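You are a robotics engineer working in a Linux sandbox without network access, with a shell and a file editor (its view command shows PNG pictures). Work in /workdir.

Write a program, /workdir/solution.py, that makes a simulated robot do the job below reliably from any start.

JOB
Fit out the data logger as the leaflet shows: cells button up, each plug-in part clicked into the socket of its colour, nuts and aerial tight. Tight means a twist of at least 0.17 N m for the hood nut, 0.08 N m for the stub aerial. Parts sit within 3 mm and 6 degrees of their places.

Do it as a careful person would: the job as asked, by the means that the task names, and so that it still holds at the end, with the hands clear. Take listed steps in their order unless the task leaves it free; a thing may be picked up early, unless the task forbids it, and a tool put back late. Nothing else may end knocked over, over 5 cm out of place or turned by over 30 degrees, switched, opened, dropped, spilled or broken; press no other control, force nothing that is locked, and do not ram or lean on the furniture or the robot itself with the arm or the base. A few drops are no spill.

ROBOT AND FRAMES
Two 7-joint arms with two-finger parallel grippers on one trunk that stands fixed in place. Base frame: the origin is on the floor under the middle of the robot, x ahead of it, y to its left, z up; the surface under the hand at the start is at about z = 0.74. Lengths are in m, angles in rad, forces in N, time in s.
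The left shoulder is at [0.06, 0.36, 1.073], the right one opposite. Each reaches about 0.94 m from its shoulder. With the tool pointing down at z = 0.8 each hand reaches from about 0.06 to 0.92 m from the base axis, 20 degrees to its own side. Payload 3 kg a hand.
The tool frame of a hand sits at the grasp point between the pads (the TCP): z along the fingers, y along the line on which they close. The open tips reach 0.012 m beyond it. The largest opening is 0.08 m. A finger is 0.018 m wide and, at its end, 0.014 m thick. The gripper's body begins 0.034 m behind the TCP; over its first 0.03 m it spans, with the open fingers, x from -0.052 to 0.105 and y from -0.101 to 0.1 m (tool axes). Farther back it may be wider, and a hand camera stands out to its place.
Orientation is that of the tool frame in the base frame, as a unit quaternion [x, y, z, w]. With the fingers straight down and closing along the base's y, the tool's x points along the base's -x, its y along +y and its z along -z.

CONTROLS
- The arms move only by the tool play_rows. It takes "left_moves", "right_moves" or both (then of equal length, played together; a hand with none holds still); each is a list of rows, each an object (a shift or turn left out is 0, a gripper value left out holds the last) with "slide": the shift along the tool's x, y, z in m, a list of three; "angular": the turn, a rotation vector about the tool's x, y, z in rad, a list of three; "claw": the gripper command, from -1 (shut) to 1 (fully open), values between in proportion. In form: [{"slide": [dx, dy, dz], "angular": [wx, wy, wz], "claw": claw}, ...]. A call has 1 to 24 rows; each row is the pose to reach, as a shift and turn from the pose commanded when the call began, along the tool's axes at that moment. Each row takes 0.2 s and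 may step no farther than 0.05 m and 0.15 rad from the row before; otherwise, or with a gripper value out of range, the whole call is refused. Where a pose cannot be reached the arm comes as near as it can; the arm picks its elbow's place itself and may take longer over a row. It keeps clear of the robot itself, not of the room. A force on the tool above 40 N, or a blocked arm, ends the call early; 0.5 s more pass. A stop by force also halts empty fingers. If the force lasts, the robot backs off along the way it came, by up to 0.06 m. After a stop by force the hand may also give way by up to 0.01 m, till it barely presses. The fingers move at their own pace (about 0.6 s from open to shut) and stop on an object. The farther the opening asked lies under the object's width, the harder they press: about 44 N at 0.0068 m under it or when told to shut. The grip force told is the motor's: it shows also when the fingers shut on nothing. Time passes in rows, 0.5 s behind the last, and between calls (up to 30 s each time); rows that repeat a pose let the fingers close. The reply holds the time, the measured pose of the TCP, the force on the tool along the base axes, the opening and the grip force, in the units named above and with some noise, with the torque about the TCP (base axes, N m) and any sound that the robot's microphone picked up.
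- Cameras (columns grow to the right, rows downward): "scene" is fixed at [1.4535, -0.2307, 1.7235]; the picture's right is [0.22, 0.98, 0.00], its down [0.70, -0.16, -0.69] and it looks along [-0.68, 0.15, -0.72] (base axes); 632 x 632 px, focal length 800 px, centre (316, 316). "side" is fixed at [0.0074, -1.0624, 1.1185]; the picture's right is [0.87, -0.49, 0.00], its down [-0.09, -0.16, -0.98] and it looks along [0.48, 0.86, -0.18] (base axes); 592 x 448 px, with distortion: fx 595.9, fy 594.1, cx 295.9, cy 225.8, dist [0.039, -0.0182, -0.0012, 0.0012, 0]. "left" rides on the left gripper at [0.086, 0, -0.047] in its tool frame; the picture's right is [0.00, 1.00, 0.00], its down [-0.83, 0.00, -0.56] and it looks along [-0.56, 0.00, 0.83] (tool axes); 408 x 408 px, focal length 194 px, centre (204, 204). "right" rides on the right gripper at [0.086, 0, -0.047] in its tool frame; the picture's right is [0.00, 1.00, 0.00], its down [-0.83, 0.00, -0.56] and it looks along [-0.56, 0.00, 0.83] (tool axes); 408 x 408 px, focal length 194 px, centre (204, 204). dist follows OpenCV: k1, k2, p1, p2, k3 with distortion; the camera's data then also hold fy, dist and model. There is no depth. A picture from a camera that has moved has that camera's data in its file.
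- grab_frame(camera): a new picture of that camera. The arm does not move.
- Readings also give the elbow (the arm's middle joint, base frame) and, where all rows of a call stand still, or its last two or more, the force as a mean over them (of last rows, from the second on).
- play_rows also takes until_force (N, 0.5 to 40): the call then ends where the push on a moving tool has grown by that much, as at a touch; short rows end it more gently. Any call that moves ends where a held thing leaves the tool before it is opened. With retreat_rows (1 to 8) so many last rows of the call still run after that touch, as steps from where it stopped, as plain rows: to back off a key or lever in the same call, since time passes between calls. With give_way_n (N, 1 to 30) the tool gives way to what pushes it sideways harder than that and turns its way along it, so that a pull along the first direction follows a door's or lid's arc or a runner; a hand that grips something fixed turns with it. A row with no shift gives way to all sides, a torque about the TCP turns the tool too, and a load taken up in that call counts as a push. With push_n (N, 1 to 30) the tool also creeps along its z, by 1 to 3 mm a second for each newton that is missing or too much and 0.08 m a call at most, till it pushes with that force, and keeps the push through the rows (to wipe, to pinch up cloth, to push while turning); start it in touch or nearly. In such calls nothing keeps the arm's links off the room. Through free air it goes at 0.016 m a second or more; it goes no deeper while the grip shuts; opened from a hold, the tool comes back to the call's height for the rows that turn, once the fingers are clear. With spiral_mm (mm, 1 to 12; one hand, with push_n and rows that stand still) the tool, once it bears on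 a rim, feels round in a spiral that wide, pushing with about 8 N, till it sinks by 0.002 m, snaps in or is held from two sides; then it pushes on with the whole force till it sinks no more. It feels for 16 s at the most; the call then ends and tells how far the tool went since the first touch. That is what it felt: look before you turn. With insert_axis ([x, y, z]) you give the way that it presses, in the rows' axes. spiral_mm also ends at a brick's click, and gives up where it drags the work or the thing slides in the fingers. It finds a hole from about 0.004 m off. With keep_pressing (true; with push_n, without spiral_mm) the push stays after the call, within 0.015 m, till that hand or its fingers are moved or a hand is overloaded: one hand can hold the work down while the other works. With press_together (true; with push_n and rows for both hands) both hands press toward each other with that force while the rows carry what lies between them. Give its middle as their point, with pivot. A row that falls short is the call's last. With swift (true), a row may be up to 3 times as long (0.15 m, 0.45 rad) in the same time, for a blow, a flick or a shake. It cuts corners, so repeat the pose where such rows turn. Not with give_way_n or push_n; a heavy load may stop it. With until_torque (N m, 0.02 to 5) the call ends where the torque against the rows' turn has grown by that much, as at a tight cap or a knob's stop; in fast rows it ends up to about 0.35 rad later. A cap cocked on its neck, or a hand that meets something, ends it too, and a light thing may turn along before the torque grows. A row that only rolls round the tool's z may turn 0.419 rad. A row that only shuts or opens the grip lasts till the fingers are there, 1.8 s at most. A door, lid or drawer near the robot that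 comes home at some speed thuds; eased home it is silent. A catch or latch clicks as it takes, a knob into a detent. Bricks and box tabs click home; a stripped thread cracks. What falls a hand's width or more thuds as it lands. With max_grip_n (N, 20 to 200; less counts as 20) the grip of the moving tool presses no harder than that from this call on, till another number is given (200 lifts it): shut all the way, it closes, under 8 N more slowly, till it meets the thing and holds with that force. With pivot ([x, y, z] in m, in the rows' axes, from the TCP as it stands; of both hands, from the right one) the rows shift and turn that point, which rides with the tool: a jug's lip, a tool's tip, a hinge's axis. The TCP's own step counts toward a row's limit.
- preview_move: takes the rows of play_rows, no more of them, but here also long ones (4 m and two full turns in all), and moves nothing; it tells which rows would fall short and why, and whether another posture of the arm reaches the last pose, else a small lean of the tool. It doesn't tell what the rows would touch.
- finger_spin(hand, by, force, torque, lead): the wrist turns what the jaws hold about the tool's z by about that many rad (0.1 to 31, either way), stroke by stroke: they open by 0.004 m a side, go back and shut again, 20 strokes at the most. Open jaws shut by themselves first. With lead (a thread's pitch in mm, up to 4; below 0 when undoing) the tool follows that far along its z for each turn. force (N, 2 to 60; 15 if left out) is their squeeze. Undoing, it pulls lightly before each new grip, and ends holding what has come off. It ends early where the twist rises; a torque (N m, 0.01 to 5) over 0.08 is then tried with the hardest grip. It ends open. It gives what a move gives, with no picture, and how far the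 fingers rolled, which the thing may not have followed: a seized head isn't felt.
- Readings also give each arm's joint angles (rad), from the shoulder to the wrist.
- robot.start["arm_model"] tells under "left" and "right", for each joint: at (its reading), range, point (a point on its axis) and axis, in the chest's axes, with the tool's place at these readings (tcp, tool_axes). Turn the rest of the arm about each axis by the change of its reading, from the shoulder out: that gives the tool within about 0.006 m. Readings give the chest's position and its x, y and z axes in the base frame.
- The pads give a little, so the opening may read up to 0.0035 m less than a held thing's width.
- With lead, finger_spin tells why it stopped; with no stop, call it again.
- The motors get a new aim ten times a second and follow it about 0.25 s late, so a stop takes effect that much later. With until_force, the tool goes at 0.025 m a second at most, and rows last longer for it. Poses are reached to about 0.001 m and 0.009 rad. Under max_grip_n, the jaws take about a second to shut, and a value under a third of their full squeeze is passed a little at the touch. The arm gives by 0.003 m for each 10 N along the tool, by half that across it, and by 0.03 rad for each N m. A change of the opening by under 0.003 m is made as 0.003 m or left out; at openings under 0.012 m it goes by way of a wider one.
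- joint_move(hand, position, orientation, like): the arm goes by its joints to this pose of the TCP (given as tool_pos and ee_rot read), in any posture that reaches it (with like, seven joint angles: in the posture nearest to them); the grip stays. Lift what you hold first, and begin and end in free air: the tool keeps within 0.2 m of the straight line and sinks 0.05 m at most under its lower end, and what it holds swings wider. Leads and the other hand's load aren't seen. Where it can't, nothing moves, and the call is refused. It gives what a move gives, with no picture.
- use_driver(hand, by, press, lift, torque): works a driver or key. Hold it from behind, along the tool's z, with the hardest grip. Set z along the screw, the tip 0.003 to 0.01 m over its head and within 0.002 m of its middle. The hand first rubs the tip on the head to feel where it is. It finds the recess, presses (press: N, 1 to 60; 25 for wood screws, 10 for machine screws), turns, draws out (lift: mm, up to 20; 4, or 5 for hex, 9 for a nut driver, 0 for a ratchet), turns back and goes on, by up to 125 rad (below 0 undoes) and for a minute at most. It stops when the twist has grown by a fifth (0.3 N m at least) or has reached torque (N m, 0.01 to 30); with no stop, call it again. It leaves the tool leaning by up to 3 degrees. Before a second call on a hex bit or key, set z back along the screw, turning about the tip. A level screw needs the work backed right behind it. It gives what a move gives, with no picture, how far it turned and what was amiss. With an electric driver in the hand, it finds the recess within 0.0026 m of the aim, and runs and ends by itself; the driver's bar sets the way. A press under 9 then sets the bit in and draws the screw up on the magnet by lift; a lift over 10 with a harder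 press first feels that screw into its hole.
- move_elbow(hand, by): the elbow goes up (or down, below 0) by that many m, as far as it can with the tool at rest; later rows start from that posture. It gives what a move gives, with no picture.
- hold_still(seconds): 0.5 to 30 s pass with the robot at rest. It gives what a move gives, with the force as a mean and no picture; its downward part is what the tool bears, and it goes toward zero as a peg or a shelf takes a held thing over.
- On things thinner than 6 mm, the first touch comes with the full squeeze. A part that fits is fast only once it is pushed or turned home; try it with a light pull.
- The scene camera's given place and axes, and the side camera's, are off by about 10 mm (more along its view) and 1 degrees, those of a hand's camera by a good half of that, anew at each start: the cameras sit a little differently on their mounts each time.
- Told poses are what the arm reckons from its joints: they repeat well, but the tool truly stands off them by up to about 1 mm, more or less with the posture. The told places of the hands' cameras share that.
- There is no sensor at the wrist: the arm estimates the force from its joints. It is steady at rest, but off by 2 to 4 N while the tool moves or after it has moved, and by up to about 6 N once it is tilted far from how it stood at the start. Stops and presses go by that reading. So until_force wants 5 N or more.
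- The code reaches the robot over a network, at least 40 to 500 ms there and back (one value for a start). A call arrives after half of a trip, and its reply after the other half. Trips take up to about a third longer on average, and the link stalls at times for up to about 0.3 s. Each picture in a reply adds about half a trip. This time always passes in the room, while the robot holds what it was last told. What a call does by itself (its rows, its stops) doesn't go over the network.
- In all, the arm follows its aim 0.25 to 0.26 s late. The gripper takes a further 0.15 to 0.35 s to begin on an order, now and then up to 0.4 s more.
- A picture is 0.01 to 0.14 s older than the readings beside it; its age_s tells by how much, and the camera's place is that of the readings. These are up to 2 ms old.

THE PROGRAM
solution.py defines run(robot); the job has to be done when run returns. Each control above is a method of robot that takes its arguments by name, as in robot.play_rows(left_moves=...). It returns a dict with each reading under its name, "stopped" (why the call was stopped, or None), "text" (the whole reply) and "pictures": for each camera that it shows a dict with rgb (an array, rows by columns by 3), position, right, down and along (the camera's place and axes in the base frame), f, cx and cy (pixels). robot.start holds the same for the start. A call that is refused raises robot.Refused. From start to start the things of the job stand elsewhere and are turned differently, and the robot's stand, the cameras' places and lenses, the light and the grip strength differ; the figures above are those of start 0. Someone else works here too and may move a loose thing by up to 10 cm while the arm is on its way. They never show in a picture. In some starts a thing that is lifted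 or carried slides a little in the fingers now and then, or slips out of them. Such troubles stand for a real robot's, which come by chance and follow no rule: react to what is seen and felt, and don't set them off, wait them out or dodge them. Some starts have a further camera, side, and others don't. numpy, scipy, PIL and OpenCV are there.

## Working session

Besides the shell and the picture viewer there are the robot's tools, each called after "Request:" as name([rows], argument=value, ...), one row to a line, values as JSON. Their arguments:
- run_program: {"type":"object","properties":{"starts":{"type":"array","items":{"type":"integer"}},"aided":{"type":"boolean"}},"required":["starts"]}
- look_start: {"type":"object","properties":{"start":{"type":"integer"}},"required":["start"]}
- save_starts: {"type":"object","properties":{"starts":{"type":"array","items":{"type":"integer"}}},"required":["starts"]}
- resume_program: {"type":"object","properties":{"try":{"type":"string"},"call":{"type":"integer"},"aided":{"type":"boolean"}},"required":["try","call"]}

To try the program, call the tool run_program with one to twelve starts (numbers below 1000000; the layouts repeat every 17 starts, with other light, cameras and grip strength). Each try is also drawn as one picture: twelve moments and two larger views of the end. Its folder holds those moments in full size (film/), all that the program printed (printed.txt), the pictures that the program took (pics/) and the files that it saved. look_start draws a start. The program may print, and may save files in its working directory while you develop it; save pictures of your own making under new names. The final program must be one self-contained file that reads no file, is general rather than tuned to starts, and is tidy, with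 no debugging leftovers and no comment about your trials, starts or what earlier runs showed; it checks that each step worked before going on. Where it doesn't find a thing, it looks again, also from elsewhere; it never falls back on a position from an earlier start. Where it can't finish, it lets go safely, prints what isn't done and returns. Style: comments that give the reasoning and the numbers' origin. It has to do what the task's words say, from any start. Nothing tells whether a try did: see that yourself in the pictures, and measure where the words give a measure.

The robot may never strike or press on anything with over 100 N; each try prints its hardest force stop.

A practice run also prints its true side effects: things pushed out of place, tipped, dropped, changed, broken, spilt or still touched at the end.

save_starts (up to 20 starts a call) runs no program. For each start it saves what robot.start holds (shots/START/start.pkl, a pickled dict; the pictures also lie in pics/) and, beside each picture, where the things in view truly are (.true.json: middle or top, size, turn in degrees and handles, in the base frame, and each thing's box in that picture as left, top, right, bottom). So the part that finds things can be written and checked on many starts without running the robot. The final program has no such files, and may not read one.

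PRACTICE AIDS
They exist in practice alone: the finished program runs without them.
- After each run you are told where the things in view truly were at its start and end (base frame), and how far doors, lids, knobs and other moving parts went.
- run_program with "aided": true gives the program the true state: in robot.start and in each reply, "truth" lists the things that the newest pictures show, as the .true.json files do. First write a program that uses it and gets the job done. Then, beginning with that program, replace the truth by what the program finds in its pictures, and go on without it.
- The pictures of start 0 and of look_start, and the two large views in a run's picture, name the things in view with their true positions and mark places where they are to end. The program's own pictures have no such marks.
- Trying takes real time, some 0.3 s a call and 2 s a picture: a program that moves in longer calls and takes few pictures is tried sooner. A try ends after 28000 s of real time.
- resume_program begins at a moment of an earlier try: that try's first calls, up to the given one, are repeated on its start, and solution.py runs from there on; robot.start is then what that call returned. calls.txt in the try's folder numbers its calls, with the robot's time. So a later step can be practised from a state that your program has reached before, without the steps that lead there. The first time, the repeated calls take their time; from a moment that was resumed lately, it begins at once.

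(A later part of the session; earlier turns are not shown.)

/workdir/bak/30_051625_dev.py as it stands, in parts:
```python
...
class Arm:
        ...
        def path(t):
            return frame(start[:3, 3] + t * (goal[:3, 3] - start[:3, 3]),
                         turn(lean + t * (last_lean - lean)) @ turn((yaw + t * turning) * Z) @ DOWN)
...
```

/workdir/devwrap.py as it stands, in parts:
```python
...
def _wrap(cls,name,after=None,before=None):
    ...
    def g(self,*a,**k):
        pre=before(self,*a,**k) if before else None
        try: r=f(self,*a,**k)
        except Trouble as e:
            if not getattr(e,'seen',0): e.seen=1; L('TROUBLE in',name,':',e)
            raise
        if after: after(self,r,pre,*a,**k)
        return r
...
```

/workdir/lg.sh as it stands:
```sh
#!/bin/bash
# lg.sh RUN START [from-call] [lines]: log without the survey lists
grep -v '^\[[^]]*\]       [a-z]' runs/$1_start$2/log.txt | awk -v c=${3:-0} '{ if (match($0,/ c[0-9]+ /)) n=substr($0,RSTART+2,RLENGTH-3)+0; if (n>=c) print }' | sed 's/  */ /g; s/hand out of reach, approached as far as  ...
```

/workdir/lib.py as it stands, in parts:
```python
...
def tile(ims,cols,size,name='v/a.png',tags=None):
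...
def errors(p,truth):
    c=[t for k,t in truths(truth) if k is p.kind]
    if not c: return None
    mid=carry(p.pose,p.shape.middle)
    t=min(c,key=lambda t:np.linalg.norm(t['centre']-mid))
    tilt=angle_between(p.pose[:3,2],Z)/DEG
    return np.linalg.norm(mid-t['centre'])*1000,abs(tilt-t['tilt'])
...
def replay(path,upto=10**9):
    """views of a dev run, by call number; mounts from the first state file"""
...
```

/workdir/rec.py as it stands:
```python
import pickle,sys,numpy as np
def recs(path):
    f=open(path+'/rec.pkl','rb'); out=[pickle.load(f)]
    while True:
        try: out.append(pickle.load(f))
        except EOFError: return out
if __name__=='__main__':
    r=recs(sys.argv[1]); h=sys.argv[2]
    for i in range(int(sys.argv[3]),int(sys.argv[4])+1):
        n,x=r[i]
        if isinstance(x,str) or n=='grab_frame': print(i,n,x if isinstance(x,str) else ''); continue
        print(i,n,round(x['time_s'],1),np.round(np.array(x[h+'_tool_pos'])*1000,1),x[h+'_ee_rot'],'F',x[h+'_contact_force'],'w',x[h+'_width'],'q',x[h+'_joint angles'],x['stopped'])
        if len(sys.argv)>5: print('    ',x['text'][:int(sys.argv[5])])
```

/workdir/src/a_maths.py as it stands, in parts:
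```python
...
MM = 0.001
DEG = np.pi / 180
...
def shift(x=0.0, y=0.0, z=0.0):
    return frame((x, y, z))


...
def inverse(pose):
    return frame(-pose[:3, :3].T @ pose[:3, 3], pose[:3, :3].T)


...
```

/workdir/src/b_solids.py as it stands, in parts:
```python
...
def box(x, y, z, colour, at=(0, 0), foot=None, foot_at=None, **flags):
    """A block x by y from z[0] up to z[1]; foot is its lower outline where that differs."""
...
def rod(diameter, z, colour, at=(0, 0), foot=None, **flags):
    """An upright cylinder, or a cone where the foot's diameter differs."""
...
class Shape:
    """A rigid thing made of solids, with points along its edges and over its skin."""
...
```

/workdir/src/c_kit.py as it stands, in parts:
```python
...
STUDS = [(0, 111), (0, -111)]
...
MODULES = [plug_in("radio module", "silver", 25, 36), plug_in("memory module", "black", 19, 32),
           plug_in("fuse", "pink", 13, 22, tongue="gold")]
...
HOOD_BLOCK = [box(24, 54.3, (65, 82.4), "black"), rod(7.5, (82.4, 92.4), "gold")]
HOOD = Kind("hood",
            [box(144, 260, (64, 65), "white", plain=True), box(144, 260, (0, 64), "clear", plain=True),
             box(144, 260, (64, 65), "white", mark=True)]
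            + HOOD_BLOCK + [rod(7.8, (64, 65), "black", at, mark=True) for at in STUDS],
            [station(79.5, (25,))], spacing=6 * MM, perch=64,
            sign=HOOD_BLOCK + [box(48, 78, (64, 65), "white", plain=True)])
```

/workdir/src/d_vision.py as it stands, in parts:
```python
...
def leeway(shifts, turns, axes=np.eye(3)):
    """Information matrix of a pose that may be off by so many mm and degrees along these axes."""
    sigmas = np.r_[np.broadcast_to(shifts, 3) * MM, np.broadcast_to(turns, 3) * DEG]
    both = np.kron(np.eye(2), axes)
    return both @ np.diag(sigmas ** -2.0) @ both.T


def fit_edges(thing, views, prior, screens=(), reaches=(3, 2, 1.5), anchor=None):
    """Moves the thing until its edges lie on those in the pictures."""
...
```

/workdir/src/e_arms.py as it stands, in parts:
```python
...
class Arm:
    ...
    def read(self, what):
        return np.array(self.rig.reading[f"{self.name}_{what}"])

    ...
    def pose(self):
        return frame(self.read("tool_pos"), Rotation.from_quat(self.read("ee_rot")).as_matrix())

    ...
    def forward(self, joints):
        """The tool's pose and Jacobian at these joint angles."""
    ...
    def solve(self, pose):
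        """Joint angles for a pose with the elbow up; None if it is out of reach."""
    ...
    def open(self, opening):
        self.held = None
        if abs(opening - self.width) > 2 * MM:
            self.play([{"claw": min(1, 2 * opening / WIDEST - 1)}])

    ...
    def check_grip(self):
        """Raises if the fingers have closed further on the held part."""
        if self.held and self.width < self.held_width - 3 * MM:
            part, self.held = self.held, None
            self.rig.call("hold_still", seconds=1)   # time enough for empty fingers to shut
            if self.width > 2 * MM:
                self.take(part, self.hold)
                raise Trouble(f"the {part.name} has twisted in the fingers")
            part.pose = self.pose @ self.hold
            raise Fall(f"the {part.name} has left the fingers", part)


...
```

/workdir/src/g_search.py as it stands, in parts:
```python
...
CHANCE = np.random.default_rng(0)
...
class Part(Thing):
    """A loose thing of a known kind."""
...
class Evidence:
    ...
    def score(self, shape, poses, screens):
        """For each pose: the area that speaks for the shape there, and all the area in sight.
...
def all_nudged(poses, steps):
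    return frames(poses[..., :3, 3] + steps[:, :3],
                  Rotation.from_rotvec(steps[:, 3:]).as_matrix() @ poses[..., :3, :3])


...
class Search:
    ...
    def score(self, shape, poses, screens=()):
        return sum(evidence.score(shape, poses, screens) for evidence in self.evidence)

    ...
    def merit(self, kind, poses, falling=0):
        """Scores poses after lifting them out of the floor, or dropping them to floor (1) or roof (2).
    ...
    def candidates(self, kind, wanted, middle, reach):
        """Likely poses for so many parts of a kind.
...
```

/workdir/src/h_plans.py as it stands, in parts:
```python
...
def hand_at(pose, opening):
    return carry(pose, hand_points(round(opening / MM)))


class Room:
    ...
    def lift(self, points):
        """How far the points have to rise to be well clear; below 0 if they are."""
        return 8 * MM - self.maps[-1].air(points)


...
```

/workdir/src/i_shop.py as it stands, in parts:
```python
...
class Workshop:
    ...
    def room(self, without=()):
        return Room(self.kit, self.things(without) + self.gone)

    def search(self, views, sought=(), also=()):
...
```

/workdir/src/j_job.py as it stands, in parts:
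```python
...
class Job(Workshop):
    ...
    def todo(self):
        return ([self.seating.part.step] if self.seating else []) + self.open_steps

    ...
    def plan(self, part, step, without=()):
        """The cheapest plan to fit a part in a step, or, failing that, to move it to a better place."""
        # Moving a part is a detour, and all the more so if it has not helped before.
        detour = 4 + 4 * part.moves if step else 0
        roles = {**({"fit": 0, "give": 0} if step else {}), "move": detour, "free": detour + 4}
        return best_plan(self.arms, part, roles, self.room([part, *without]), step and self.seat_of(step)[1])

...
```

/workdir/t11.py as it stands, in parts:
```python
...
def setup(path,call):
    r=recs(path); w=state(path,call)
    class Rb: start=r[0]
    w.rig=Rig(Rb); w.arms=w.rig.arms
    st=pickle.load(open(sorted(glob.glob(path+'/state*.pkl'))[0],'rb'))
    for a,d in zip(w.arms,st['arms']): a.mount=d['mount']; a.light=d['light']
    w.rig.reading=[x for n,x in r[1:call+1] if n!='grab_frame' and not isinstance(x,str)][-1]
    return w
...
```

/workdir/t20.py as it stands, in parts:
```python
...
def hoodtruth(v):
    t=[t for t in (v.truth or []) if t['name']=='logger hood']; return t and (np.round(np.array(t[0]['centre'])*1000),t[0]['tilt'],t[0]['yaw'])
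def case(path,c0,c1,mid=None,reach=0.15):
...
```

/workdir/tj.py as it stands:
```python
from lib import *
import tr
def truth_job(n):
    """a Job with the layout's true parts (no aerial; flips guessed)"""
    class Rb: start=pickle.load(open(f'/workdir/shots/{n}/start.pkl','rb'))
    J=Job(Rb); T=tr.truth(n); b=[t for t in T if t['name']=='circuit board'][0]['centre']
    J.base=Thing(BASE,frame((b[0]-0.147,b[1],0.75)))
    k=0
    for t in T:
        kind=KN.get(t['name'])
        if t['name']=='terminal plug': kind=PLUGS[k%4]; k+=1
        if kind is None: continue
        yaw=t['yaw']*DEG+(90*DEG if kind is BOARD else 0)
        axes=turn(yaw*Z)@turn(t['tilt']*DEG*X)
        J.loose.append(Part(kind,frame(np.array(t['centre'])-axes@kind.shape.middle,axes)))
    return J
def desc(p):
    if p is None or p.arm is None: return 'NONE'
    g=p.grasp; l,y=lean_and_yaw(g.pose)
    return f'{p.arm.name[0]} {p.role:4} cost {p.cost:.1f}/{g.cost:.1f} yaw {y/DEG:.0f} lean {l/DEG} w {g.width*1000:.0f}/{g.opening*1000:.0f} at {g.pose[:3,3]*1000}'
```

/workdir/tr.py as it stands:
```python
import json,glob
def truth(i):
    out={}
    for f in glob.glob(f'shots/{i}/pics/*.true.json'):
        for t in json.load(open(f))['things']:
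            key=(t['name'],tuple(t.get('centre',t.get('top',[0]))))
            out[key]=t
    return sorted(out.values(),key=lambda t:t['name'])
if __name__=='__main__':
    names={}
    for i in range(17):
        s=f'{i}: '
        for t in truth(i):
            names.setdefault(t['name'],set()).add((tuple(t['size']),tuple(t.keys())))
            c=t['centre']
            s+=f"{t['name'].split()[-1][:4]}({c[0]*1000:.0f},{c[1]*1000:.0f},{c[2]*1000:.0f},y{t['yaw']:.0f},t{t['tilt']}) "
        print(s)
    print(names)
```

```bash
cd /workdir && python - <<'EOF'
from rec import recs
import numpy as np,glob,re
for n in (17,19,20,22,26,30,31,32):
    r=recs(f'runs/018_start{n}')
    g=[x[h+'_gripper_force'] for nm,x in r[1:] if nm=='play_rows' and not isinstance(x,str) for h in('left','right') if x[h+'_gripper_force']>10 and x[h+'_width']>0.004]
    print(n,np.percentile(g,[5,50,95]))
r=recs('runs/018_start17')
for i in (939,940): print(r[i][1]['text'])
EOF
grep -h "left the fingers\|twisted" runs/01[5-8]_*/log.txt | wc -l; for d in runs/01[568]_*; do echo $d $(grep -B3 "left the fingers\|twisted in" $d/log.txt | grep -E "TEST DROP|left the fingers|twisted in" | sed 's/\[ *\([0-9]*\)\.[0-9] c[0-9]* p[0-9]*\] */\1 /; s/TROUBLE in //; s/has left the fingers/OUT/; s/has twisted in the fingers/TW/; s/TEST DROP.*/TD/' | tr '\n' ';'); done
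```

```text
17 [42.4 43.  43.4]
19 [43.5 44.  44.5]
20 [23.6 24.  24.4]
22 [38.5 38.9 39.5]
26 [32.5 33.  33.5]
30 [29.5 30.  30.5]
31 [23.5 24.  24.5]
32 [39.5 40.  40.4]
time_s: 1597.9
left_tool_pos: [0.6447, 0.3547, 0.8307]
left_ee_rot: [0.001, 1.0, -0.002, 0.004]
left_contact_force: [0.0, -0.5, 1.4]
left_mean force: [0.08, -0.2, 1.84]
left_wrist_torque: [-0.35, -0.3, -0.22]
left_width: 0.0259
left_gripper_force: 42.8
left_joint angles: [0.009, 0.476, 0.0, 2.094, 0.007, 0.562, 0.002]
left_elbow: [0.2779, 0.3581, 1.3159]
right_tool_pos: [0.3402, -0.4701, 1.0003]
right_ee_rot: [0.002, 1.0, 0.0, 0.0]
right_contact_force: [-0.6, 1.7, -0.6]
right_mean force: [-0.6, 1.77, -0.55]
right_wrist_torque: [-0.17, 0.12, 0.26]
right_width: 0.0799
right_gripper_force: 0.1
right_joint angles: [-0.374, -0.721, -0.002, 2.916, 0.0, 0.948, -0.372]
right_elbow: [-0.0771, -0.3071, 1.3652]
left joints allow a turn about the tool's z of: [4.363, -2.618]
chest position: [0.0001, -0.0001, 1.073]
chest axes: [[1.0, 0.0, 0.0], [0.0, 1.0, 0.0], [0.0, 0.0, 1.0]]
time_s: 1599.9
left_tool_pos: [0.6444, 0.3545, 0.8564]
left_ee_rot: [0.001, 1.0, -0.002, 0.005]
left_contact_force: [-0.5, 0.9, -1.2]
left_wrist_torque: [-0.16, 0.0, -0.1]
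left_width: 0.0022
left_gripper_force: 1.1
left_joint angles: [0.009, 0.422, 0.0, 2.101, 0.009, 0.607, 0.0]
left_elbow: [0.265, 0.3581, 1.3269]
right_tool_pos: [0.3402, -0.47, 1.0003]
right_ee_rot: [0.002, 1.0, 0.0, 0.0]
right_contact_force: [-0.5, 1.9, -1.0]
right_wrist_torque: [-0.14, 0.11, 0.27]
right_width: 0.0799
right_gripper_force: 0.0
right_joint angles: [-0.374, -0.721, -0.002, 2.916, 0.0, 0.948, -0.372]
right_elbow: [-0.0771, -0.3071, 1.3652]
left joints allow a turn about the tool's z of: [4.363, -2.618]
chest position: [0.0001, -0.0001, 1.073]
chest axes: [[1.0, 0.0, 0.0], [0.0, 1.0, 0.0], [0.0, 0.0, 1.0]]
stopped in row 2 (left hand): the held thing left the tool; the commanded pose is now the measured one
30
runs/015_start0
runs/015_start12
runs/015_start13 199 travel : the cell left the fingers;641 travel : the blue plug left the fingers;1446 travel : the hood left the fingers;
runs/015_start2
runs/015_start5 279 pick : the cell left the fingers;675 travel : the blue plug left the fingers;
runs/015_start9
runs/016_start1 188 TD;193 travel : the cell OUT;295 travel : the cell OUT;820 TD;825 travel : the blue plug OUT;
runs/016_start10 564 TD;568 travel : the circuit board OUT;1127 TD;1132 travel : the memory module OUT;
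runs/016_start11 457 TD;463 travel : the desiccant canister OUT;1361 TD;1366 travel : the radio module OUT;1740 TD;1745 travel : the hood OUT;
runs/016_start12
runs/016_start4 525 travel : the white plug TW;
runs/016_start6 810 TD;815 travel : the white plug OUT;1376 TD;1381 travel : the hood OUT;
runs/016_start7 282 travel : the cell OUT;1761 travel : the aerial OUT;
runs/016_start8
runs/018_start17 428 TD;436 hand_over : the cell OUT;1601 pick : the hood OUT;
runs/018_start19 1062 hand_over : the radio module TW;1361 TD;1366 travel : the hood OUT;
runs/018_start20
runs/018_start22 487 travel : the blue plug OUT;1239 TD;1243 travel : the hood OUT;
runs/018_start26 315 TD;323 hand_over : the desiccant canister OUT;
runs/018_start30
runs/018_start31 219 TD;226 hand_over : the cell OUT;1100 travel : the red plug OUT;
runs/018_start32 583 TD;590 hand_over : the cell OUT;1528 pick : the hood TW;2116 pick : the aerial OUT;
```

```bash
cd /workdir && for d in 015_start13 015_start5 016_start1 016_start7 016_start11 018_start17 018_start26 018_start31 018_start32; do echo "== $d"; grep -E -A6 "(cell|canister) (has )?left the fingers" runs/$d/log.txt | grep -E "left the f|\+ (cell|desic)|found|inspect" | cut -c1-150 | head -8; done; python - <<'EOF'
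from rec import recs
import numpy as np,re
for d in '015_start13 015_start5 016_start1 016_start7'.split():
    r=recs('/workdir/runs/'+d)
    for l in open(f'/workdir/runs/{d}/log.txt'):
        if re.search('cell (has )?left the f',l):
            c=int(re.search(r' c(\d+) ',l)[1]); print(d,c)
            for i in range(c-4,c+1):
                n,x=r[i]
                if n!='grab_frame' and not isinstance(x,str): print('  ',i,n,round(x['time_s'],1),[(np.round(np.array(x[h+'_tool_pos'])*1000).tolist(),x[h+'_width']) for h in('left','right')],(x['stopped'] or '')[:70],x['text'].partition('heard:')[2][:40])
EOF
```

```text
== 015_start13
[ 199.5 c115 p29] TROUBLE in travel : the cell left the fingers
[ 272.8 c165 p45]   inspect 3 cell [ 676.9 -172.6  775.6] q 0.53 ERR [-0.1  0.4  0.6] tilt 0/0 moved 0.9
== 015_start5
[ 279.8 c139 p35] TROUBLE in pick : the cell left the fingers
[ 319.0 c158 p41]   inspect 3 cell [782.6 -39.5 775.2] q 0.42 ERR [-0.4 -0.5  0.2] tilt 0/0 moved 0.4
== 016_start1
[ 193.3 c116 p29] TROUBLE in travel : the cell has left the fingers
[ 209.3 c127 p32]   found 1 of 1 in 3 views
[ 209.3 c127 p32]   + cell [711.4  89.2 769.4] q 0.48 ERR [1.4 0.2 0.4] tilt 90/93
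[ 232.4 c137 p35]   inspect 3 cell [782.7 -41.5 774.9] q 0.42 ERR [-0.3  0.5 -0.1] tilt 0/0 moved 0.9
[ 295.3 c172 p43] TROUBLE in travel : the cell has left the fingers
[ 311.7 c183 p46]   found 1 of 1 in 3 views
[ 311.7 c183 p46]   + cell [418.3  12.3 752.3] q 0.49 ERR [ 0.3 -0.7 -0.7] tilt 90/90
[ 329.3 c193 p49]   inspect 3 cell [418.4  11.7 752.7] q 0.53 ERR [ 0.4 -1.3 -0.3] tilt 90/90 moved 0.7
== 016_start7
[ 282.0 c192 p43] TROUBLE in travel : the cell has left the fingers
[ 292.1 c202 p46]   found 0 of 1 in 3 views
[ 327.2 c233 p56]   found 0 of 1 in 10 views
[ 391.4 c283 p72]   found 0 of 1 in 22 views
[ 427.0 c315 p82] REFUSED joint_move it found no way there; nothing moved
== 016_start11
[ 463.5 c267 p56] TROUBLE in travel : the desiccant canister has left the fingers
[ 478.5 c277 p59]   found 1 of 1 in 3 views
[ 478.5 c277 p59]   + desiccant canister [618.9  11.8 767.6] q 0.26 ERR [-0.1 -0.  -0.4] tilt 90/90
[ 495.5 c287 p62]   inspect 3 desiccant canister [619.5  11.7 768.4] q 0.35 ERR [ 0.4 -0.1  0.4] tilt 90/90 moved 1.0
[ 508.7 c296 p65]   inspect 3 desiccant canister [619.6  11.9 768.4] q 0.35 ERR [0.6 0.1 0.4] tilt 90/90 moved 0.2
== 018_start17
[ 436.7 c238 p54] TROUBLE in hand_over : the cell has left the fingers
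[ 453.6 c250 p57]   found 0 of 1 in 3 views
[ 495.8 c281 p67]   found 0 of 1 in 10 views
[ 571.0 c331 p83]   found 0 of 1 in 22 views
[ 642.1 c381 p99]   found 0 of 1 in 22 views
== 018_start26
[ 323.2 c212 p49] TROUBLE in hand_over : the desiccant canister has left the fingers
[ 340.0 c224 p52]   found 0 of 1 in 3 views
[ 376.0 c255 p62]   found 0 of 1 in 10 views
[ 443.8 c305 p78]   found 0 of 1 in 22 views
[ 507.1 c355 p94]   found 0 of 1 in 22 views
== 018_start31
[ 226.9 c124 p30] TROUBLE in hand_over : the cell has left the fingers
[ 243.2 c136 p33]   found 0 of 1 in 3 views
[ 281.8 c167 p43]   found 1 of 1 in 10 views
[ 281.8 c167 p43]   + cell [677.6  93.9 782.9] q 0.23 ERR [ 0.6 -1.1 -0.1] tilt 0/0
[ 296.2 c178 p46]   inspect 3 cell [677.1  94.6 783.4] q 0.42 ERR [ 0.1 -0.4  0.4] tilt 0/0 moved 1.0
== 018_start32
[ 590.9 c349 p79] TROUBLE in hand_over : the cell has left the fingers
[ 607.5 c361 p82]   found 1 of 1 in 3 views
[ 607.5 c361 p82]   + cell [497.9  50.4 752.7] q 0.45 ERR [ 1.9  0.4 -0.3] tilt 90/90
015_start13 115
   111 play_rows 193.5 [([340.0, 470.0, 980.0], 0.0799), ([821.0, -387.0, 787.0], 0.0347)]  
   112 play_rows 194.8 [([340.0, 470.0, 980.0], 0.0799), ([821.0, -387.0, 786.0], 0.0245)]  
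   113 play_rows 196.3 [([340.0, 470.0, 980.0], 0.0799), ([821.0, -387.0, 812.0], 0.0245)]  
   114 play_rows 197.7 [([340.0, 470.0, 980.0], 0.0799), ([821.0, -387.0, 813.0], 0.0245)]  
   115 joint_move 199.5 [([339.0, 471.0, 980.0], 0.0799), ([725.0, -18.0, 836.0], 0.0)] stopped (right hand): the held thing left the tool; the commanded pose 
015_start5 139
   136 play_rows 275.0 [([340.0, 470.0, 980.0], 0.0799), ([783.0, -39.0, 818.0], 0.0347)]  
   137 play_rows 276.8 [([340.0, 470.0, 980.0], 0.0799), ([783.0, -39.0, 796.0], 0.0347)]  
   138 play_rows 278.1 [([340.0, 470.0, 980.0], 0.0799), ([783.0, -39.0, 796.0], 0.0252)]  
   139 play_rows 279.8 [([340.0, 470.0, 980.0], 0.0799), ([783.0, -39.0, 821.0], 0.0)] stopped in row 4 (right hand): the held thing left the tool; the comma 
016_start1 116
   112 play_rows 185.2 [([340.0, 470.0, 1000.0], 0.08), ([677.0, -286.0, 842.0], 0.025)]  
   113 joint_move 188.0 [([340.0, 470.0, 1000.0], 0.08), ([665.0, 89.0, 856.0], 0.025)]  
   114 play_rows 190.4 [([340.0, 470.0, 1000.0], 0.08), ([666.0, 89.0, 856.0], 0.0328)]  
   115 play_rows 191.7 [([340.0, 470.0, 1000.0], 0.08), ([665.0, 90.0, 856.0], 0.0)]  
   116 hold_still 193.3 [([340.0, 470.0, 1000.0], 0.08), ([665.0, 90.0, 856.0], 0.0)]  
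016_start1 172
   168 play_rows 285.7 [([705.0, 90.0, 772.0], 0.0246), ([340.0, -470.0, 1000.0], 0.0796)]  
   169 play_rows 287.2 [([705.0, 90.0, 797.0], 0.0246), ([340.0, -470.0, 1000.0], 0.0796)]  
   170 play_rows 288.6 [([705.0, 90.0, 827.0], 0.0246), ([340.0, -470.0, 1000.0], 0.0796)]  
   171 joint_move 293.6 [([420.0, 0.0, 894.0], 0.0), ([340.0, -470.0, 1000.0], 0.0796)] stopped (left hand): the held thing left the tool; the commanded pose   thud
stopped (left hand): the held thin
   172 hold_still 295.3 [([420.0, 0.0, 894.0], 0.0), ([340.0, -470.0, 1000.0], 0.0796)]  
016_start7 192
   188 play_rows 273.4 [([420.0, 59.0, 918.0], 0.0245), ([420.0, -100.0, 871.0], 0.0422)]  
   189 play_rows 274.9 [([420.0, 60.0, 918.0], 0.0245), ([419.0, -100.0, 870.0], 0.0799)]  
   190 joint_move 278.6 [([420.0, 60.0, 918.0], 0.0245), ([340.0, -470.0, 1000.0], 0.0799)]  
   191 joint_move 280.4 [([451.0, 24.0, 920.0], 0.0), ([340.0, -470.0, 1000.0], 0.0799)] stopped (left hand): the held thing left the tool; the commanded pose   thud
stopped (left hand): the held thin
   192 hold_still 282.0 [([451.0, 25.0, 921.0], 0.0), ([340.0, -470.0, 1001.0], 0.0799)]  
```

```bash
cd /workdir && W=200 ./lg.sh 018 30 548 14; echo; W=200 ./lg.sh 018 30 845 14; echo; W=200 ./lg.sh 018 26 955 22; echo; W=200 ./lg.sh 018 19 672 16; echo; W=200 ./lg.sh 018 26 760 22
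```

```text
[ 922.6 c557 p107] inspect 3 radio module [ 699.5 -325.2 755.2] q 0.47 ERR [-0.5 -0.2 -0.8] tilt 90/90 moved 0.8
[ 922.6 c557 p107] pick radio module right give cost 4.0/2.0 yaw 50 lean 0 w 20/33 at [ 686.5 -340.6 764.2]
[ 928.6 c561 p108] track radio module moved [ 0.9 1.6 -0.1 -0. 0. 0.1] q 0.47 ERR [ 0.5 1.3 -0.9] tilt 90/90
[ 934.8 c565 p108] TROUBLE in pick : the fingers closed to 24 mm, not 20 mm
[ 934.8 c565 p108] STEP radio module cpu 89
[ 949.6 c577 p111] inspect 3 radio module [ 699.6 -325. 755.3] q 0.46 ERR [-0.4 -0. -0.7] tilt 90/90 moved 1.3
[ 949.6 c577 p111] pick radio module right give cost 4.0/2.0 yaw 50 lean 0 w 20/33 at [ 686.6 -340.4 764.3]
[ 956.9 c581 p112] track radio module moved [ 1.1 1.3 -0.1 -0. 0. -0.2] q 0.47 ERR [ 0.7 1.3 -0.8] tilt 90/90
[ 975.6 c593 p114] track radio module moved [ 1. 0. -0.8 -0.1 2.1 0.1] q 0.44 ERR [-0.8 -0.6 0.1] tilt 47/45
[ 975.6 c593 p114] track radio module moved [ 1.2 -0.1 -0.4 -0.1 0.1 0. ] q 0.44 ERR [-0.7 -0.4 -0.4] tilt 45/45
[ 985.3 c599 p114] handed over w 0.012
[ 995.5 c604 p115] track radio module moved [ 0.8 0.4 -1.3 0.2 1.1 0.2] q 0.48 ERR [0.6 1.9 0.5] tilt 1/0
[ 995.5 c604 p115] track radio module moved [-0.6 0.3 -0.8 0.2 0.1 0.3] q 0.47 ERR [0.5 0.6 0. ] tilt 0/0
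[ 999.4 c606 p115] call play_rows {'until_force': 8} -> stopped in row 6 (left hand): the force on the tool changed by as much as was asked; the commanded pose now lies on the row's line, as far along

[1727.8 c855 p155] inspect 3 aerial [ 678.8 -223.5 759. ] q 0.41 moved 0.8
[1727.8 c855 p155] pick aerial right free cost 15.5/7.4 yaw 54 lean 5 w 16/25 at [ 709. -218.9 774.8]
[1736.1 c859 p156] track aerial moved [-0.1 -0.3 0.6 -0. -0. 0.8] q 0.46 
[1742.2 c863 p156] TROUBLE in pick : the fingers closed to 0 mm, not 16 mm
[1742.2 c863 p156] STEP aerial cpu 113
[1757.9 c875 p159] inspect 3 aerial [ 673.8 -250.2 759.8] q 0.44 moved 27.1
[1757.9 c875 p159] pick aerial right move cost 4.9/0.9 yaw 53 lean 0 w 23/32 at [ 691.9 -226.4 765.5]
[1764.4 c879 p160] track aerial moved [ 0.1 -0.2 0.2 -0. 0. -0.3] q 0.45 
[1782.1 c888 p161] track aerial moved [-0.9 0. -0.9 -0. 6.8 -0. ] q 0.43 
[1785.4 c890 p161] call play_rows {'until_force': 8} -> stopped in row 2 (right hand): the force on the tool changed by as much as was asked; the commanded pose now lies on the row's line, as far alon
[1787.4 c892 p161] parked aerial [469.5 59.9 749.8] q 0.43
[1787.4 c892 p161] STEP aerial cpu 115
[1805.5 c903 p164] inspect 3 aerial [476.4 57.2 748.3] q 0.38 moved 7.6
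[1805.5 c903 p164] pick aerial right give cost 1.6/0.1 yaw 46 lean 0 w 16/24 at [471.4 52.1 754.5]

[1738.8 c958 p200] track aerial moved [ 0. 0.2 0.3 0. -0. 0.2] q 0.29 
[1760.5 c972 p202] track aerial moved [-0.7 0. -2.5 0. 6.3 0.2] q 0.44 
[1763.8 c974 p202] TROUBLE in hand_over : the aerial has slid too far to be handed over
[1779.3 c981 p203] track aerial moved [-0.6 -0.1 -1.7 -0. 3.4 -0.2] q 0.44 
[1779.3 c981 p203] track aerial moved [ 2.6 -0. -0.8 0. 0.1 0.1] q 0.34 
[1784.3 c985 p203] parked aerial [420.4 60.3 752.1] q 0.34
[1784.3 c985 p203] STEP aerial cpu 108
[1800.5 c996 p206] inspect 3 aerial [419.7 59.6 749.5] q 0.44 moved 2.8
[1800.5 c996 p206] pick aerial right give cost 1.6/0.1 yaw 45 lean 0 w 16/24 at [414.7 54.5 755.8]
[1813.1 c1001 p207] track aerial moved [ 0.1 -0.1 0.3 -0. 0. -0.2] q 0.51 
[1832.0 c1013 p209] track aerial moved [ 1.6 -0.1 0.1 0. 0.6 0.2] q 0.45 
[1832.0 c1013 p209] track aerial moved [ 1.5 -0.1 -0. -0. 0.3 0.1] q 0.43 
[1840.6 c1019 p209] handed over w 0.0131
[1850.0 c1024 p210] track aerial moved [ 0.4 -0. -0.4 0.2 -2.9 0. ] q 0.43 
[1850.0 c1024 p210] track aerial moved [-0.4 -0. -1.1 0.2 0. 0. ] q 0.39 
[1853.7 c1026 p210] call play_rows {'until_force': 8} -> stopped in row 7 (left hand): the force on the tool changed by as much as was asked; the commanded pose now lies on the row's line, as far alon
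[1853.7 c1026 p210] inserted True [-0.4 0.3 5.9]
[1923.7 c1027 p210] call finger_spin {'hand': 'left', 'by': 31, 'force': 28, 'torque': 0.12, 'lead': 1.0} -> the twist at the wrist rose to the torque asked for ['fingers rolled: 18.186'] [609.8 40.8 
[1939.8 c1029 p210] call finger_spin {'hand': 'left', 'by': 1, 'force': 45, 'torque': 0.12, 'lead': 1.0} -> the twist at the wrist rose to the torque asked for ['fingers rolled: 0.035'] [609.7 41.1 89
[1942.9 c1033 p211] track aerial moved [ 0.1 0.4 -0.5 -3.5 0. 0. ] q 0.45 
[1942.9 c1033 p211] FITTED aerial
[1947.8 c1035 p211] END cpu 113

[1038.8 c675 p125] track radio module moved [ 1.3 0.5 0.2 -0. 0. -0.9] q 0.10 ERR [ 1.5 0.8 -0.9] tilt 90/90
[1056.6 c687 p127] track radio module moved [ 0.7 0.1 -1.5 0.1 0.8 -0.1] q 0.47 ERR [-1. 0. -0.3] tilt 46/45
[1056.6 c687 p127] track radio module moved [ 0.7 0.1 -1.4 0.1 0.1 -0.1] q 0.47 ERR [-1. 0.1 -0.4] tilt 45/45
[1062.9 c691 p127] TROUBLE in hand_over : the radio module has twisted in the fingers
[1072.7 c696 p128] track radio module moved [-0.8 -0.1 -0.2 -0. 1.4 0. ] q 0.23 ERR [-0.6 0.4 0.1] tilt 91/90
[1072.7 c696 p128] track radio module moved [-2.6 -0.1 0.7 -0. 0.3 0. ] q 0.32 ERR [ 0.6 1.7 -0.9] tilt 90/90
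[1077.1 c700 p128] parked radio module [470.8 60.1 745. ] q 0.32 ERR [ -0.2 0.1 -31. ] tilt 89/90
[1077.1 c700 p128] STEP radio module cpu 120
[1090.7 c711 p131] inspect 3 radio module [469.1 59. 745. ] q 0.18 ERR [ 0.1 1. -1. ] tilt 90/90 moved 2.0
[1090.7 c711 p131] pick radio module right give cost 3.8/2.0 yaw 45 lean 0 w 20/33 at [454.9 44.8 754. ]
[1100.9 c716 p132] track radio module moved [ 0.1 -1. -0.1 0. -0. -1. ] q 0.12 ERR [ 0.2 0. -1. ] tilt 90/90
[1119.1 c728 p134] track radio module moved [ 0. -0.2 -1.1 -0.2 -0.8 0.1] q 0.52 ERR [-0.6 -0.2 -0.5] tilt 44/45
[1119.1 c728 p134] track radio module moved [ 0.1 -0.2 -1.2 -0.2 -0.1 0.1] q 0.51 ERR [-0.7 -0.3 -0.4] tilt 45/45
[1127.2 c734 p134] handed over w 0.0119
[1136.5 c739 p135] track radio module moved [-1. 0.1 -0.2 0.2 -1. -0. ] q 0.51 ERR [-0.5 0. -1.2] tilt 1/0
[1136.5 c739 p135] track radio module moved [-0.5 0.1 -0.6 0.2 0.2 -0. ] q 0.51 ERR [-0.5 0.5 -0.8] tilt 0/0

[1127.4 c765 p167] track memory module moved [ 1.1 0. -0.9 0. 8.5 0. ] q 0.53 ERR [0.4 2.4 0.8] tilt 8/0
[1130.6 c767 p167] call play_rows {'until_force': 8} -> stopped in row 5 (left hand): the force on the tool changed by as much as was asked; the commanded pose now lies on the row's line, as far along
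[1146.2 c768 p167] call play_rows {'push_n': 10, 'spiral_mm': 4} -> stopped in row 8 (left hand): it sank and bears again, or is held from two sides; the commanded pose is now the measured one ['the l
[1150.7 c769 p167] call play_rows {'until_force': 32} -> stopped in row 19 (left hand): the force on the tool changed by as much as was asked; the commanded pose now lies on the row's line, as far alo
[1150.7 c769 p167] push: before [-0.3 2.4 5.7] after [0.4 1.3 3.3] 
[1154.4 c770 p167] call play_rows {'until_force': 32} -> stopped in row 16 (left hand): the force on the tool changed by as much as was asked; the commanded pose now lies on the row's line, as far alo
[1154.4 c770 p167] push: before [0.1 3.8 3.3] after [0.5 3.5 3.2] 
[1158.4 c771 p167] call play_rows {'until_force': 32} -> stopped in row 16 (left hand): the force on the tool changed by as much as was asked; the commanded pose now lies on the row's line, as far alo
[1158.4 c771 p167] push: before [0. 0. 3.2] after [0.9 0.2 2.9] 
[1158.4 c771 p167] inserted True [1.4 3.7 2.9]
[1161.3 c775 p168] track memory module moved [ 1.4 0.3 1.4 -0.4 0.3 -0.4] q 0.51 ERR [-0.1 -0.3 -1.8] tilt 1/8
[1161.3 c775 p168] TROUBLE in confirm : the memory module is not home yet
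[1161.3 c775 p168] STEP memory module cpu 96
[1165.7 c778 p168] call play_rows {'until_force': 8} -> stopped in row 2 (left hand): the force on the tool changed by as much as was asked; the commanded pose now lies on the row's line, as far along
[1169.9 c779 p168] call play_rows {'until_force': 34} -> None ['heard: snap'] [572.4 -3.7 817.5] F [-7.3, -0.9, 28.2] w 0.0
[1170.9 c780 p168] push: before [ 0. -1.1 3.9] after [ 0.4 -1. 1.9] click
[1171.7 c781 p168] FITTED memory module
[1171.7 c781 p168] STEP fuse cpu 96
[1186.4 c792 p171] inspect 3 fuse [ 489.1 -217.7 756. ] q 0.47 ERR [0.1 0.3 0. ] tilt 90/90 moved 0.4
[1186.4 c792 p171] pick fuse right give cost 2.7/0.8 yaw -1 lean 15 w 8/21 at [ 473.2 -217.5 763.2]
[1192.7 c796 p172] track fuse moved [ 0.4 0.1 -0.1 -0. -0. 0.9] q 0.41 ERR [ 0.6 0.4 -0.1] tilt 90/90
[1198.8 c801 p172] REFUSED joint_move it found no way there; nothing moved
```

```bash
cd /workdir && cat > t24.py <<'EOF'
from t11 import *
from tj import desc
w=setup('runs/018_start20',621); R=w.arms[1]
p=[p for p in w.loose if p.kind is MODULES[2]][0]; pl=w.plan(p,w.todo[0]); print(desc(pl))
goal=shift(z=0.04)@pl.grasp.pose
print(R.pose, R.read('joint angles'), R.solve(R.pose), R.solve(goal))
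for z in (0.02,0.05,0.1,0.2): print(z,R.solve(shift(z=z)@goal), R.solve(shift(z=z)@R.pose))
q=np.linspace(R.read('joint angles'),R.solve(goal),8)
for j in q: print(R.forward(j)[0][:3,3]*1000, w.room().lift(hand_at(R.forward(j)[0],0.08))*1000)
print(R.lowest,R.highest)
EOF
python t24.py
```

```text
r give cost 3.3/0.3 yaw -111 lean [0. 0. 0.] w 8/21 at [ 416.82 -276.99  752.88]
[[-1.    0.   -0.    0.44]
 [ 0.    1.    0.   -0.35]
 [ 0.    0.   -1.    0.83]
 [ 0.    0.    0.    1.  ]] [ 0.05  0.08 -0.03  2.79  0.02  0.27  0.01] [0.02 0.08 0.   2.79 0.01 0.27 0.02] None
0.02 None [0.02 0.   0.   2.8  0.01 0.34 0.02]
0.05 None [ 0.02 -0.1   0.    2.8   0.    0.44  0.02]
0.1 None [ 0.02 -0.25  0.    2.78  0.    0.61  0.02]
0.2 None [ 0.02 -0.48  0.    2.67  0.    0.94  0.02]Traceback (most recent call last):
  File "/workdir/t24.py", line 8, in <module>
    q=np.linspace(R.read('joint angles'),R.solve(goal),8)
    delta = np.subtract(stop, start, dtype=type(dt))
TypeError: unsupported operand type(s) for -: 'NoneType' and 'float'
```

```bash
cd /workdir && cat > t25.py <<'EOF'
from t20 import *
ims=[]
for c0,c1 in((857,867),(867,876),(882,893),(899,911)): ims+=case('runs/018_start22',c0,c1,reach=0.09)
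tile(ims,6,300)
w=setup('runs/018_start20',621); R=w.arms[1]
p=[p for p in w.loose if p.kind is MODULES[2]][0]; pl=w.plan(p,w.todo[0]); print(R.solve(pl.grasp.pose))
EOF
python t25.py
```

```text
runs/018_start22 867 3 [(array([653., 218., 824.]), 20, -48.0)] 1.0
     [658.57 222.77 819.56] tilt 0 yaw 35 q 0.38 m 3642
     [659.57 222.55 818.07] tilt 1 yaw 33 q 0.38 m 3647
     [606.44  81.4  856.24] tilt 1 yaw 1 q 0.01 m 91
     [659.29 225.25 822.17] tilt 1 yaw 44 q 0.40 m 3547
  => hood     [ 1.35  0.52 -0.17] tilt 17/20 dyaw 89 0.42
runs/018_start22 876 3 [(array([653., 218., 824.]), 20, -48.0)] 0.3
     [660.61 224.23 818.79] tilt 1 yaw 41 q 0.39 m 4602
     [623.43  99.57 819.97] tilt 2 yaw 173 q 0.12 m 1178
  => hood     [ 7.82  6.66 -0.96] tilt 0/20 dyaw 89 0.41
runs/018_start22 893 3 [(array([648., 213., 825.]), 20, -49.0)] 0.4
     [656.26 218.76 818.62] tilt 1 yaw 39 q 0.46 m 5648
     [624.26 101.91 818.57] tilt 0 yaw 1 q 0.07 m 747
     [620.05 128.06 820.52] tilt 3 yaw 1 q 0.01 m 111
  => hood     [ 5.72  4.04 -0.79] tilt 7/20 dyaw 88 0.48
runs/018_start22 911 3 [(array([648., 213., 825.]), 20, -49.0)] 0.3
     [655.87 218.94 820.01] tilt 1 yaw 39 q 0.47 m 5805
     [629.29  84.76 803.82] tilt 0 yaw 1 q 0.05 m 536
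  => hood     [ 6.36  5.27 -0.82] tilt 4/20 dyaw 88 0.46
[ 0.42  0.36 -0.07  2.74  0.51  0.05  1.78]
```

View /workdir/v/a.png

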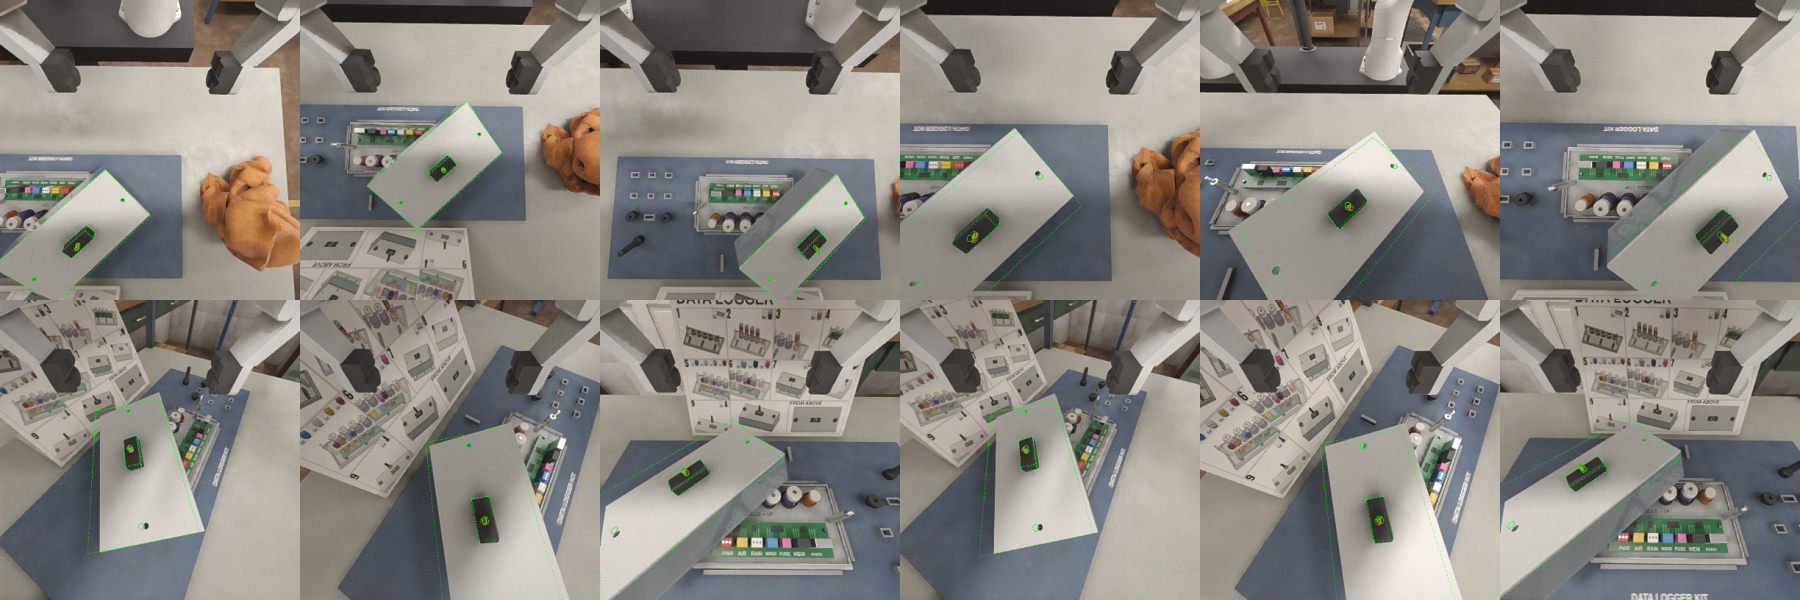

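```bash
cd /workdir && cat > t26.py <<'EOF'
from t20 import *
TOP=Shape([s for s in [box(144, 260, (64, 65), "white", plain=True),box(144, 260, (64, 65), "white", mark=True)]+HOOD_BLOCK+[rod(7.8, (64, 65), "black", at, mark=True) for at in STUDS]],6*MM)
def rock(self,part,shape,ratio):
    pivot=shift(*part.kind.sign.middle); best=part.pose@pivot
    for size in np.geomspace(1,0.06,8):
        steps=CHANCE.normal(size=(300,6))*size*np.r_[[4*MM]*3,np.array([12,12,3])*DEG]; steps[0]=0
        poses=all_nudged(best,steps); t,wh=self.score(shape,poses@inverse(pivot))
        best=poses[(t/wh if ratio else t).argmax()]
    part.pose=best@inverse(pivot)
def test(path,c0,c1):
    rig,vs=replay(path,c1); w=setup(path,c1)
    w.loose=[p for p in w.loose if p.kind is not HOOD]; w.fitted=[p for p in w.fitted if p.kind is not HOOD]
    views=[v for c,v in vs.items() if c0<c<=c1]; tv=[v for v in views if hoodtruth(v)][0]
    m=np.array(hoodtruth(tv)[0])/1000
    s=w.search(views)
    for e in s.evidence: e.weights*=e.on_table
    c=max(s.candidates(HOOD,1,m,0.09),key=lambda p:s.merit(HOOD,p.pose[None])[0])
    out=[]
    for shape,ratio in((HOOD.shape,0),(HOOD.shape,1),(TOP,0),(TOP,1)):
        es=[]
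        for k in range(3):
            p=Part(HOOD,c.pose); rock(s,p,shape,ratio); e0=errors(p,tv.truth)
            fit_edges(p,views,leeway(3,10),s.known,(5,3,2)); e=errors(p,tv.truth); es.append((*e0,*e))
        out.append(np.max(es,0))
    print(path[5:],c1,hoodtruth(tv)[1],*[np.round(o,1) for o in out],flush=True)
for c0,c1 in((857,867),(867,876),(882,893),(899,911)): test('runs/018_start22',c0,c1)
test('runs/016_start11',1000,1013); test('runs/016_start6',921,934); test('runs/016_start1',967,976); test('runs/018_start19',890,901); test('runs/018_start32',947,957); test('runs/018_start32',920,929);test('runs/018_start17',941,951)
c=[int(re.search(r' c(\d+) ',l)[1]) for l in open('runs/016_start4/log.txt') if 'inspect 3 hood' in l]
for x in c: test('runs/016_start4',x-10,x)
EOF
time python t26.py
```

```text
018_start22 867 20 [6.9 1.1 0.7 0.6] [10.1  1.7  0.7  0.6] [3.5 4.1 0.7 0.6] [8.8 2.3 0.7 0.6]
018_start22 876 20 [4.1 0.4 1.1 0.1] [3.2 4.1 1.1 0.1] [7.9 3.  1.1 0.1] [2.1 1.6 1.1 0.1]
018_start22 893 20 [3.  0.5 1.4 0.8] [1.2 0.9 0.8 0.2] [6.4 2.9 1.5 0.8] [ 5.9 10.9  0.8  0.2]
018_start22 911 20 [3.8 0.4 0.9 0.2] [1.9 1.5 0.9 0.2] [11.2  5.   1.5  0.8] [5.3 0.2 0.9 0.2]
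016_start11 1013 3 [9.8 3.5 1.4 0.4] [4.4 1.5 1.4 0.3] [3.5 1.3 1.4 0.3] [2.5 0.2 1.5 0.2]
016_start6 934 21 [14.4 11.3  1.5  1.1] [14.4  1.7  1.9  0.9] [14.5  6.1  6.9  5.9] [5.8 1.8 8.2 1. ]
016_start1 976 0 [3.1 1.  0.6 0.5] [5.1 1.  0.6 0.5] [1.8 0.6 0.6 0.5] [1.8 1.  0.6 0.5]
018_start19 901 6 [5.5 1.1 1.7 0.8] [9.4 3.5 1.7 0.8] [3.1 1.2 1.7 0.8] [1.9 1.5 1.7 0.8]
018_start32 957 0 [3.5 2.1 0.8 0.4] [2.5 2.8 0.8 0.4] [3.3 2.  0.8 0.4] [3.8 2.4 0.8 0.4]
018_start32 929 0 [2.9 3.  1.5 0.2] [2.1 1.3 1.5 0.2] [1.9 1.5 1.5 0.2] [2.4 1.8 1.5 0.2]
018_start17 951 0 [2.7 1.3 1.  0.4] [3.4 5.2 1.  0.5] [1.9 1.8 1.  0.4] [2.4 1.3 1.  0.4]
016_start4 707 4 [10.5  3.3  1.1  0.2] [4.4 2.6 1.1 0.2] [8.  6.9 1.1 0.2] [1.8 0.6 1.1 0.2]
016_start4 790 3 [1.4 0.5 0.7 0.2] [0.8 0.2 0.7 0.2] [2.6 1.2 0.7 0.2] [2.  0.8 0.7 0.2]
016_start4 799 3 [2.3 1.  0.6 0.2] [1.5 0.3 0.6 0.2] [4.4 1.8 0.6 0.2] [1.4 0.8 0.6 0.2]
real	0m49.862s
user	0m50.022s
sys	0m1.009s
```

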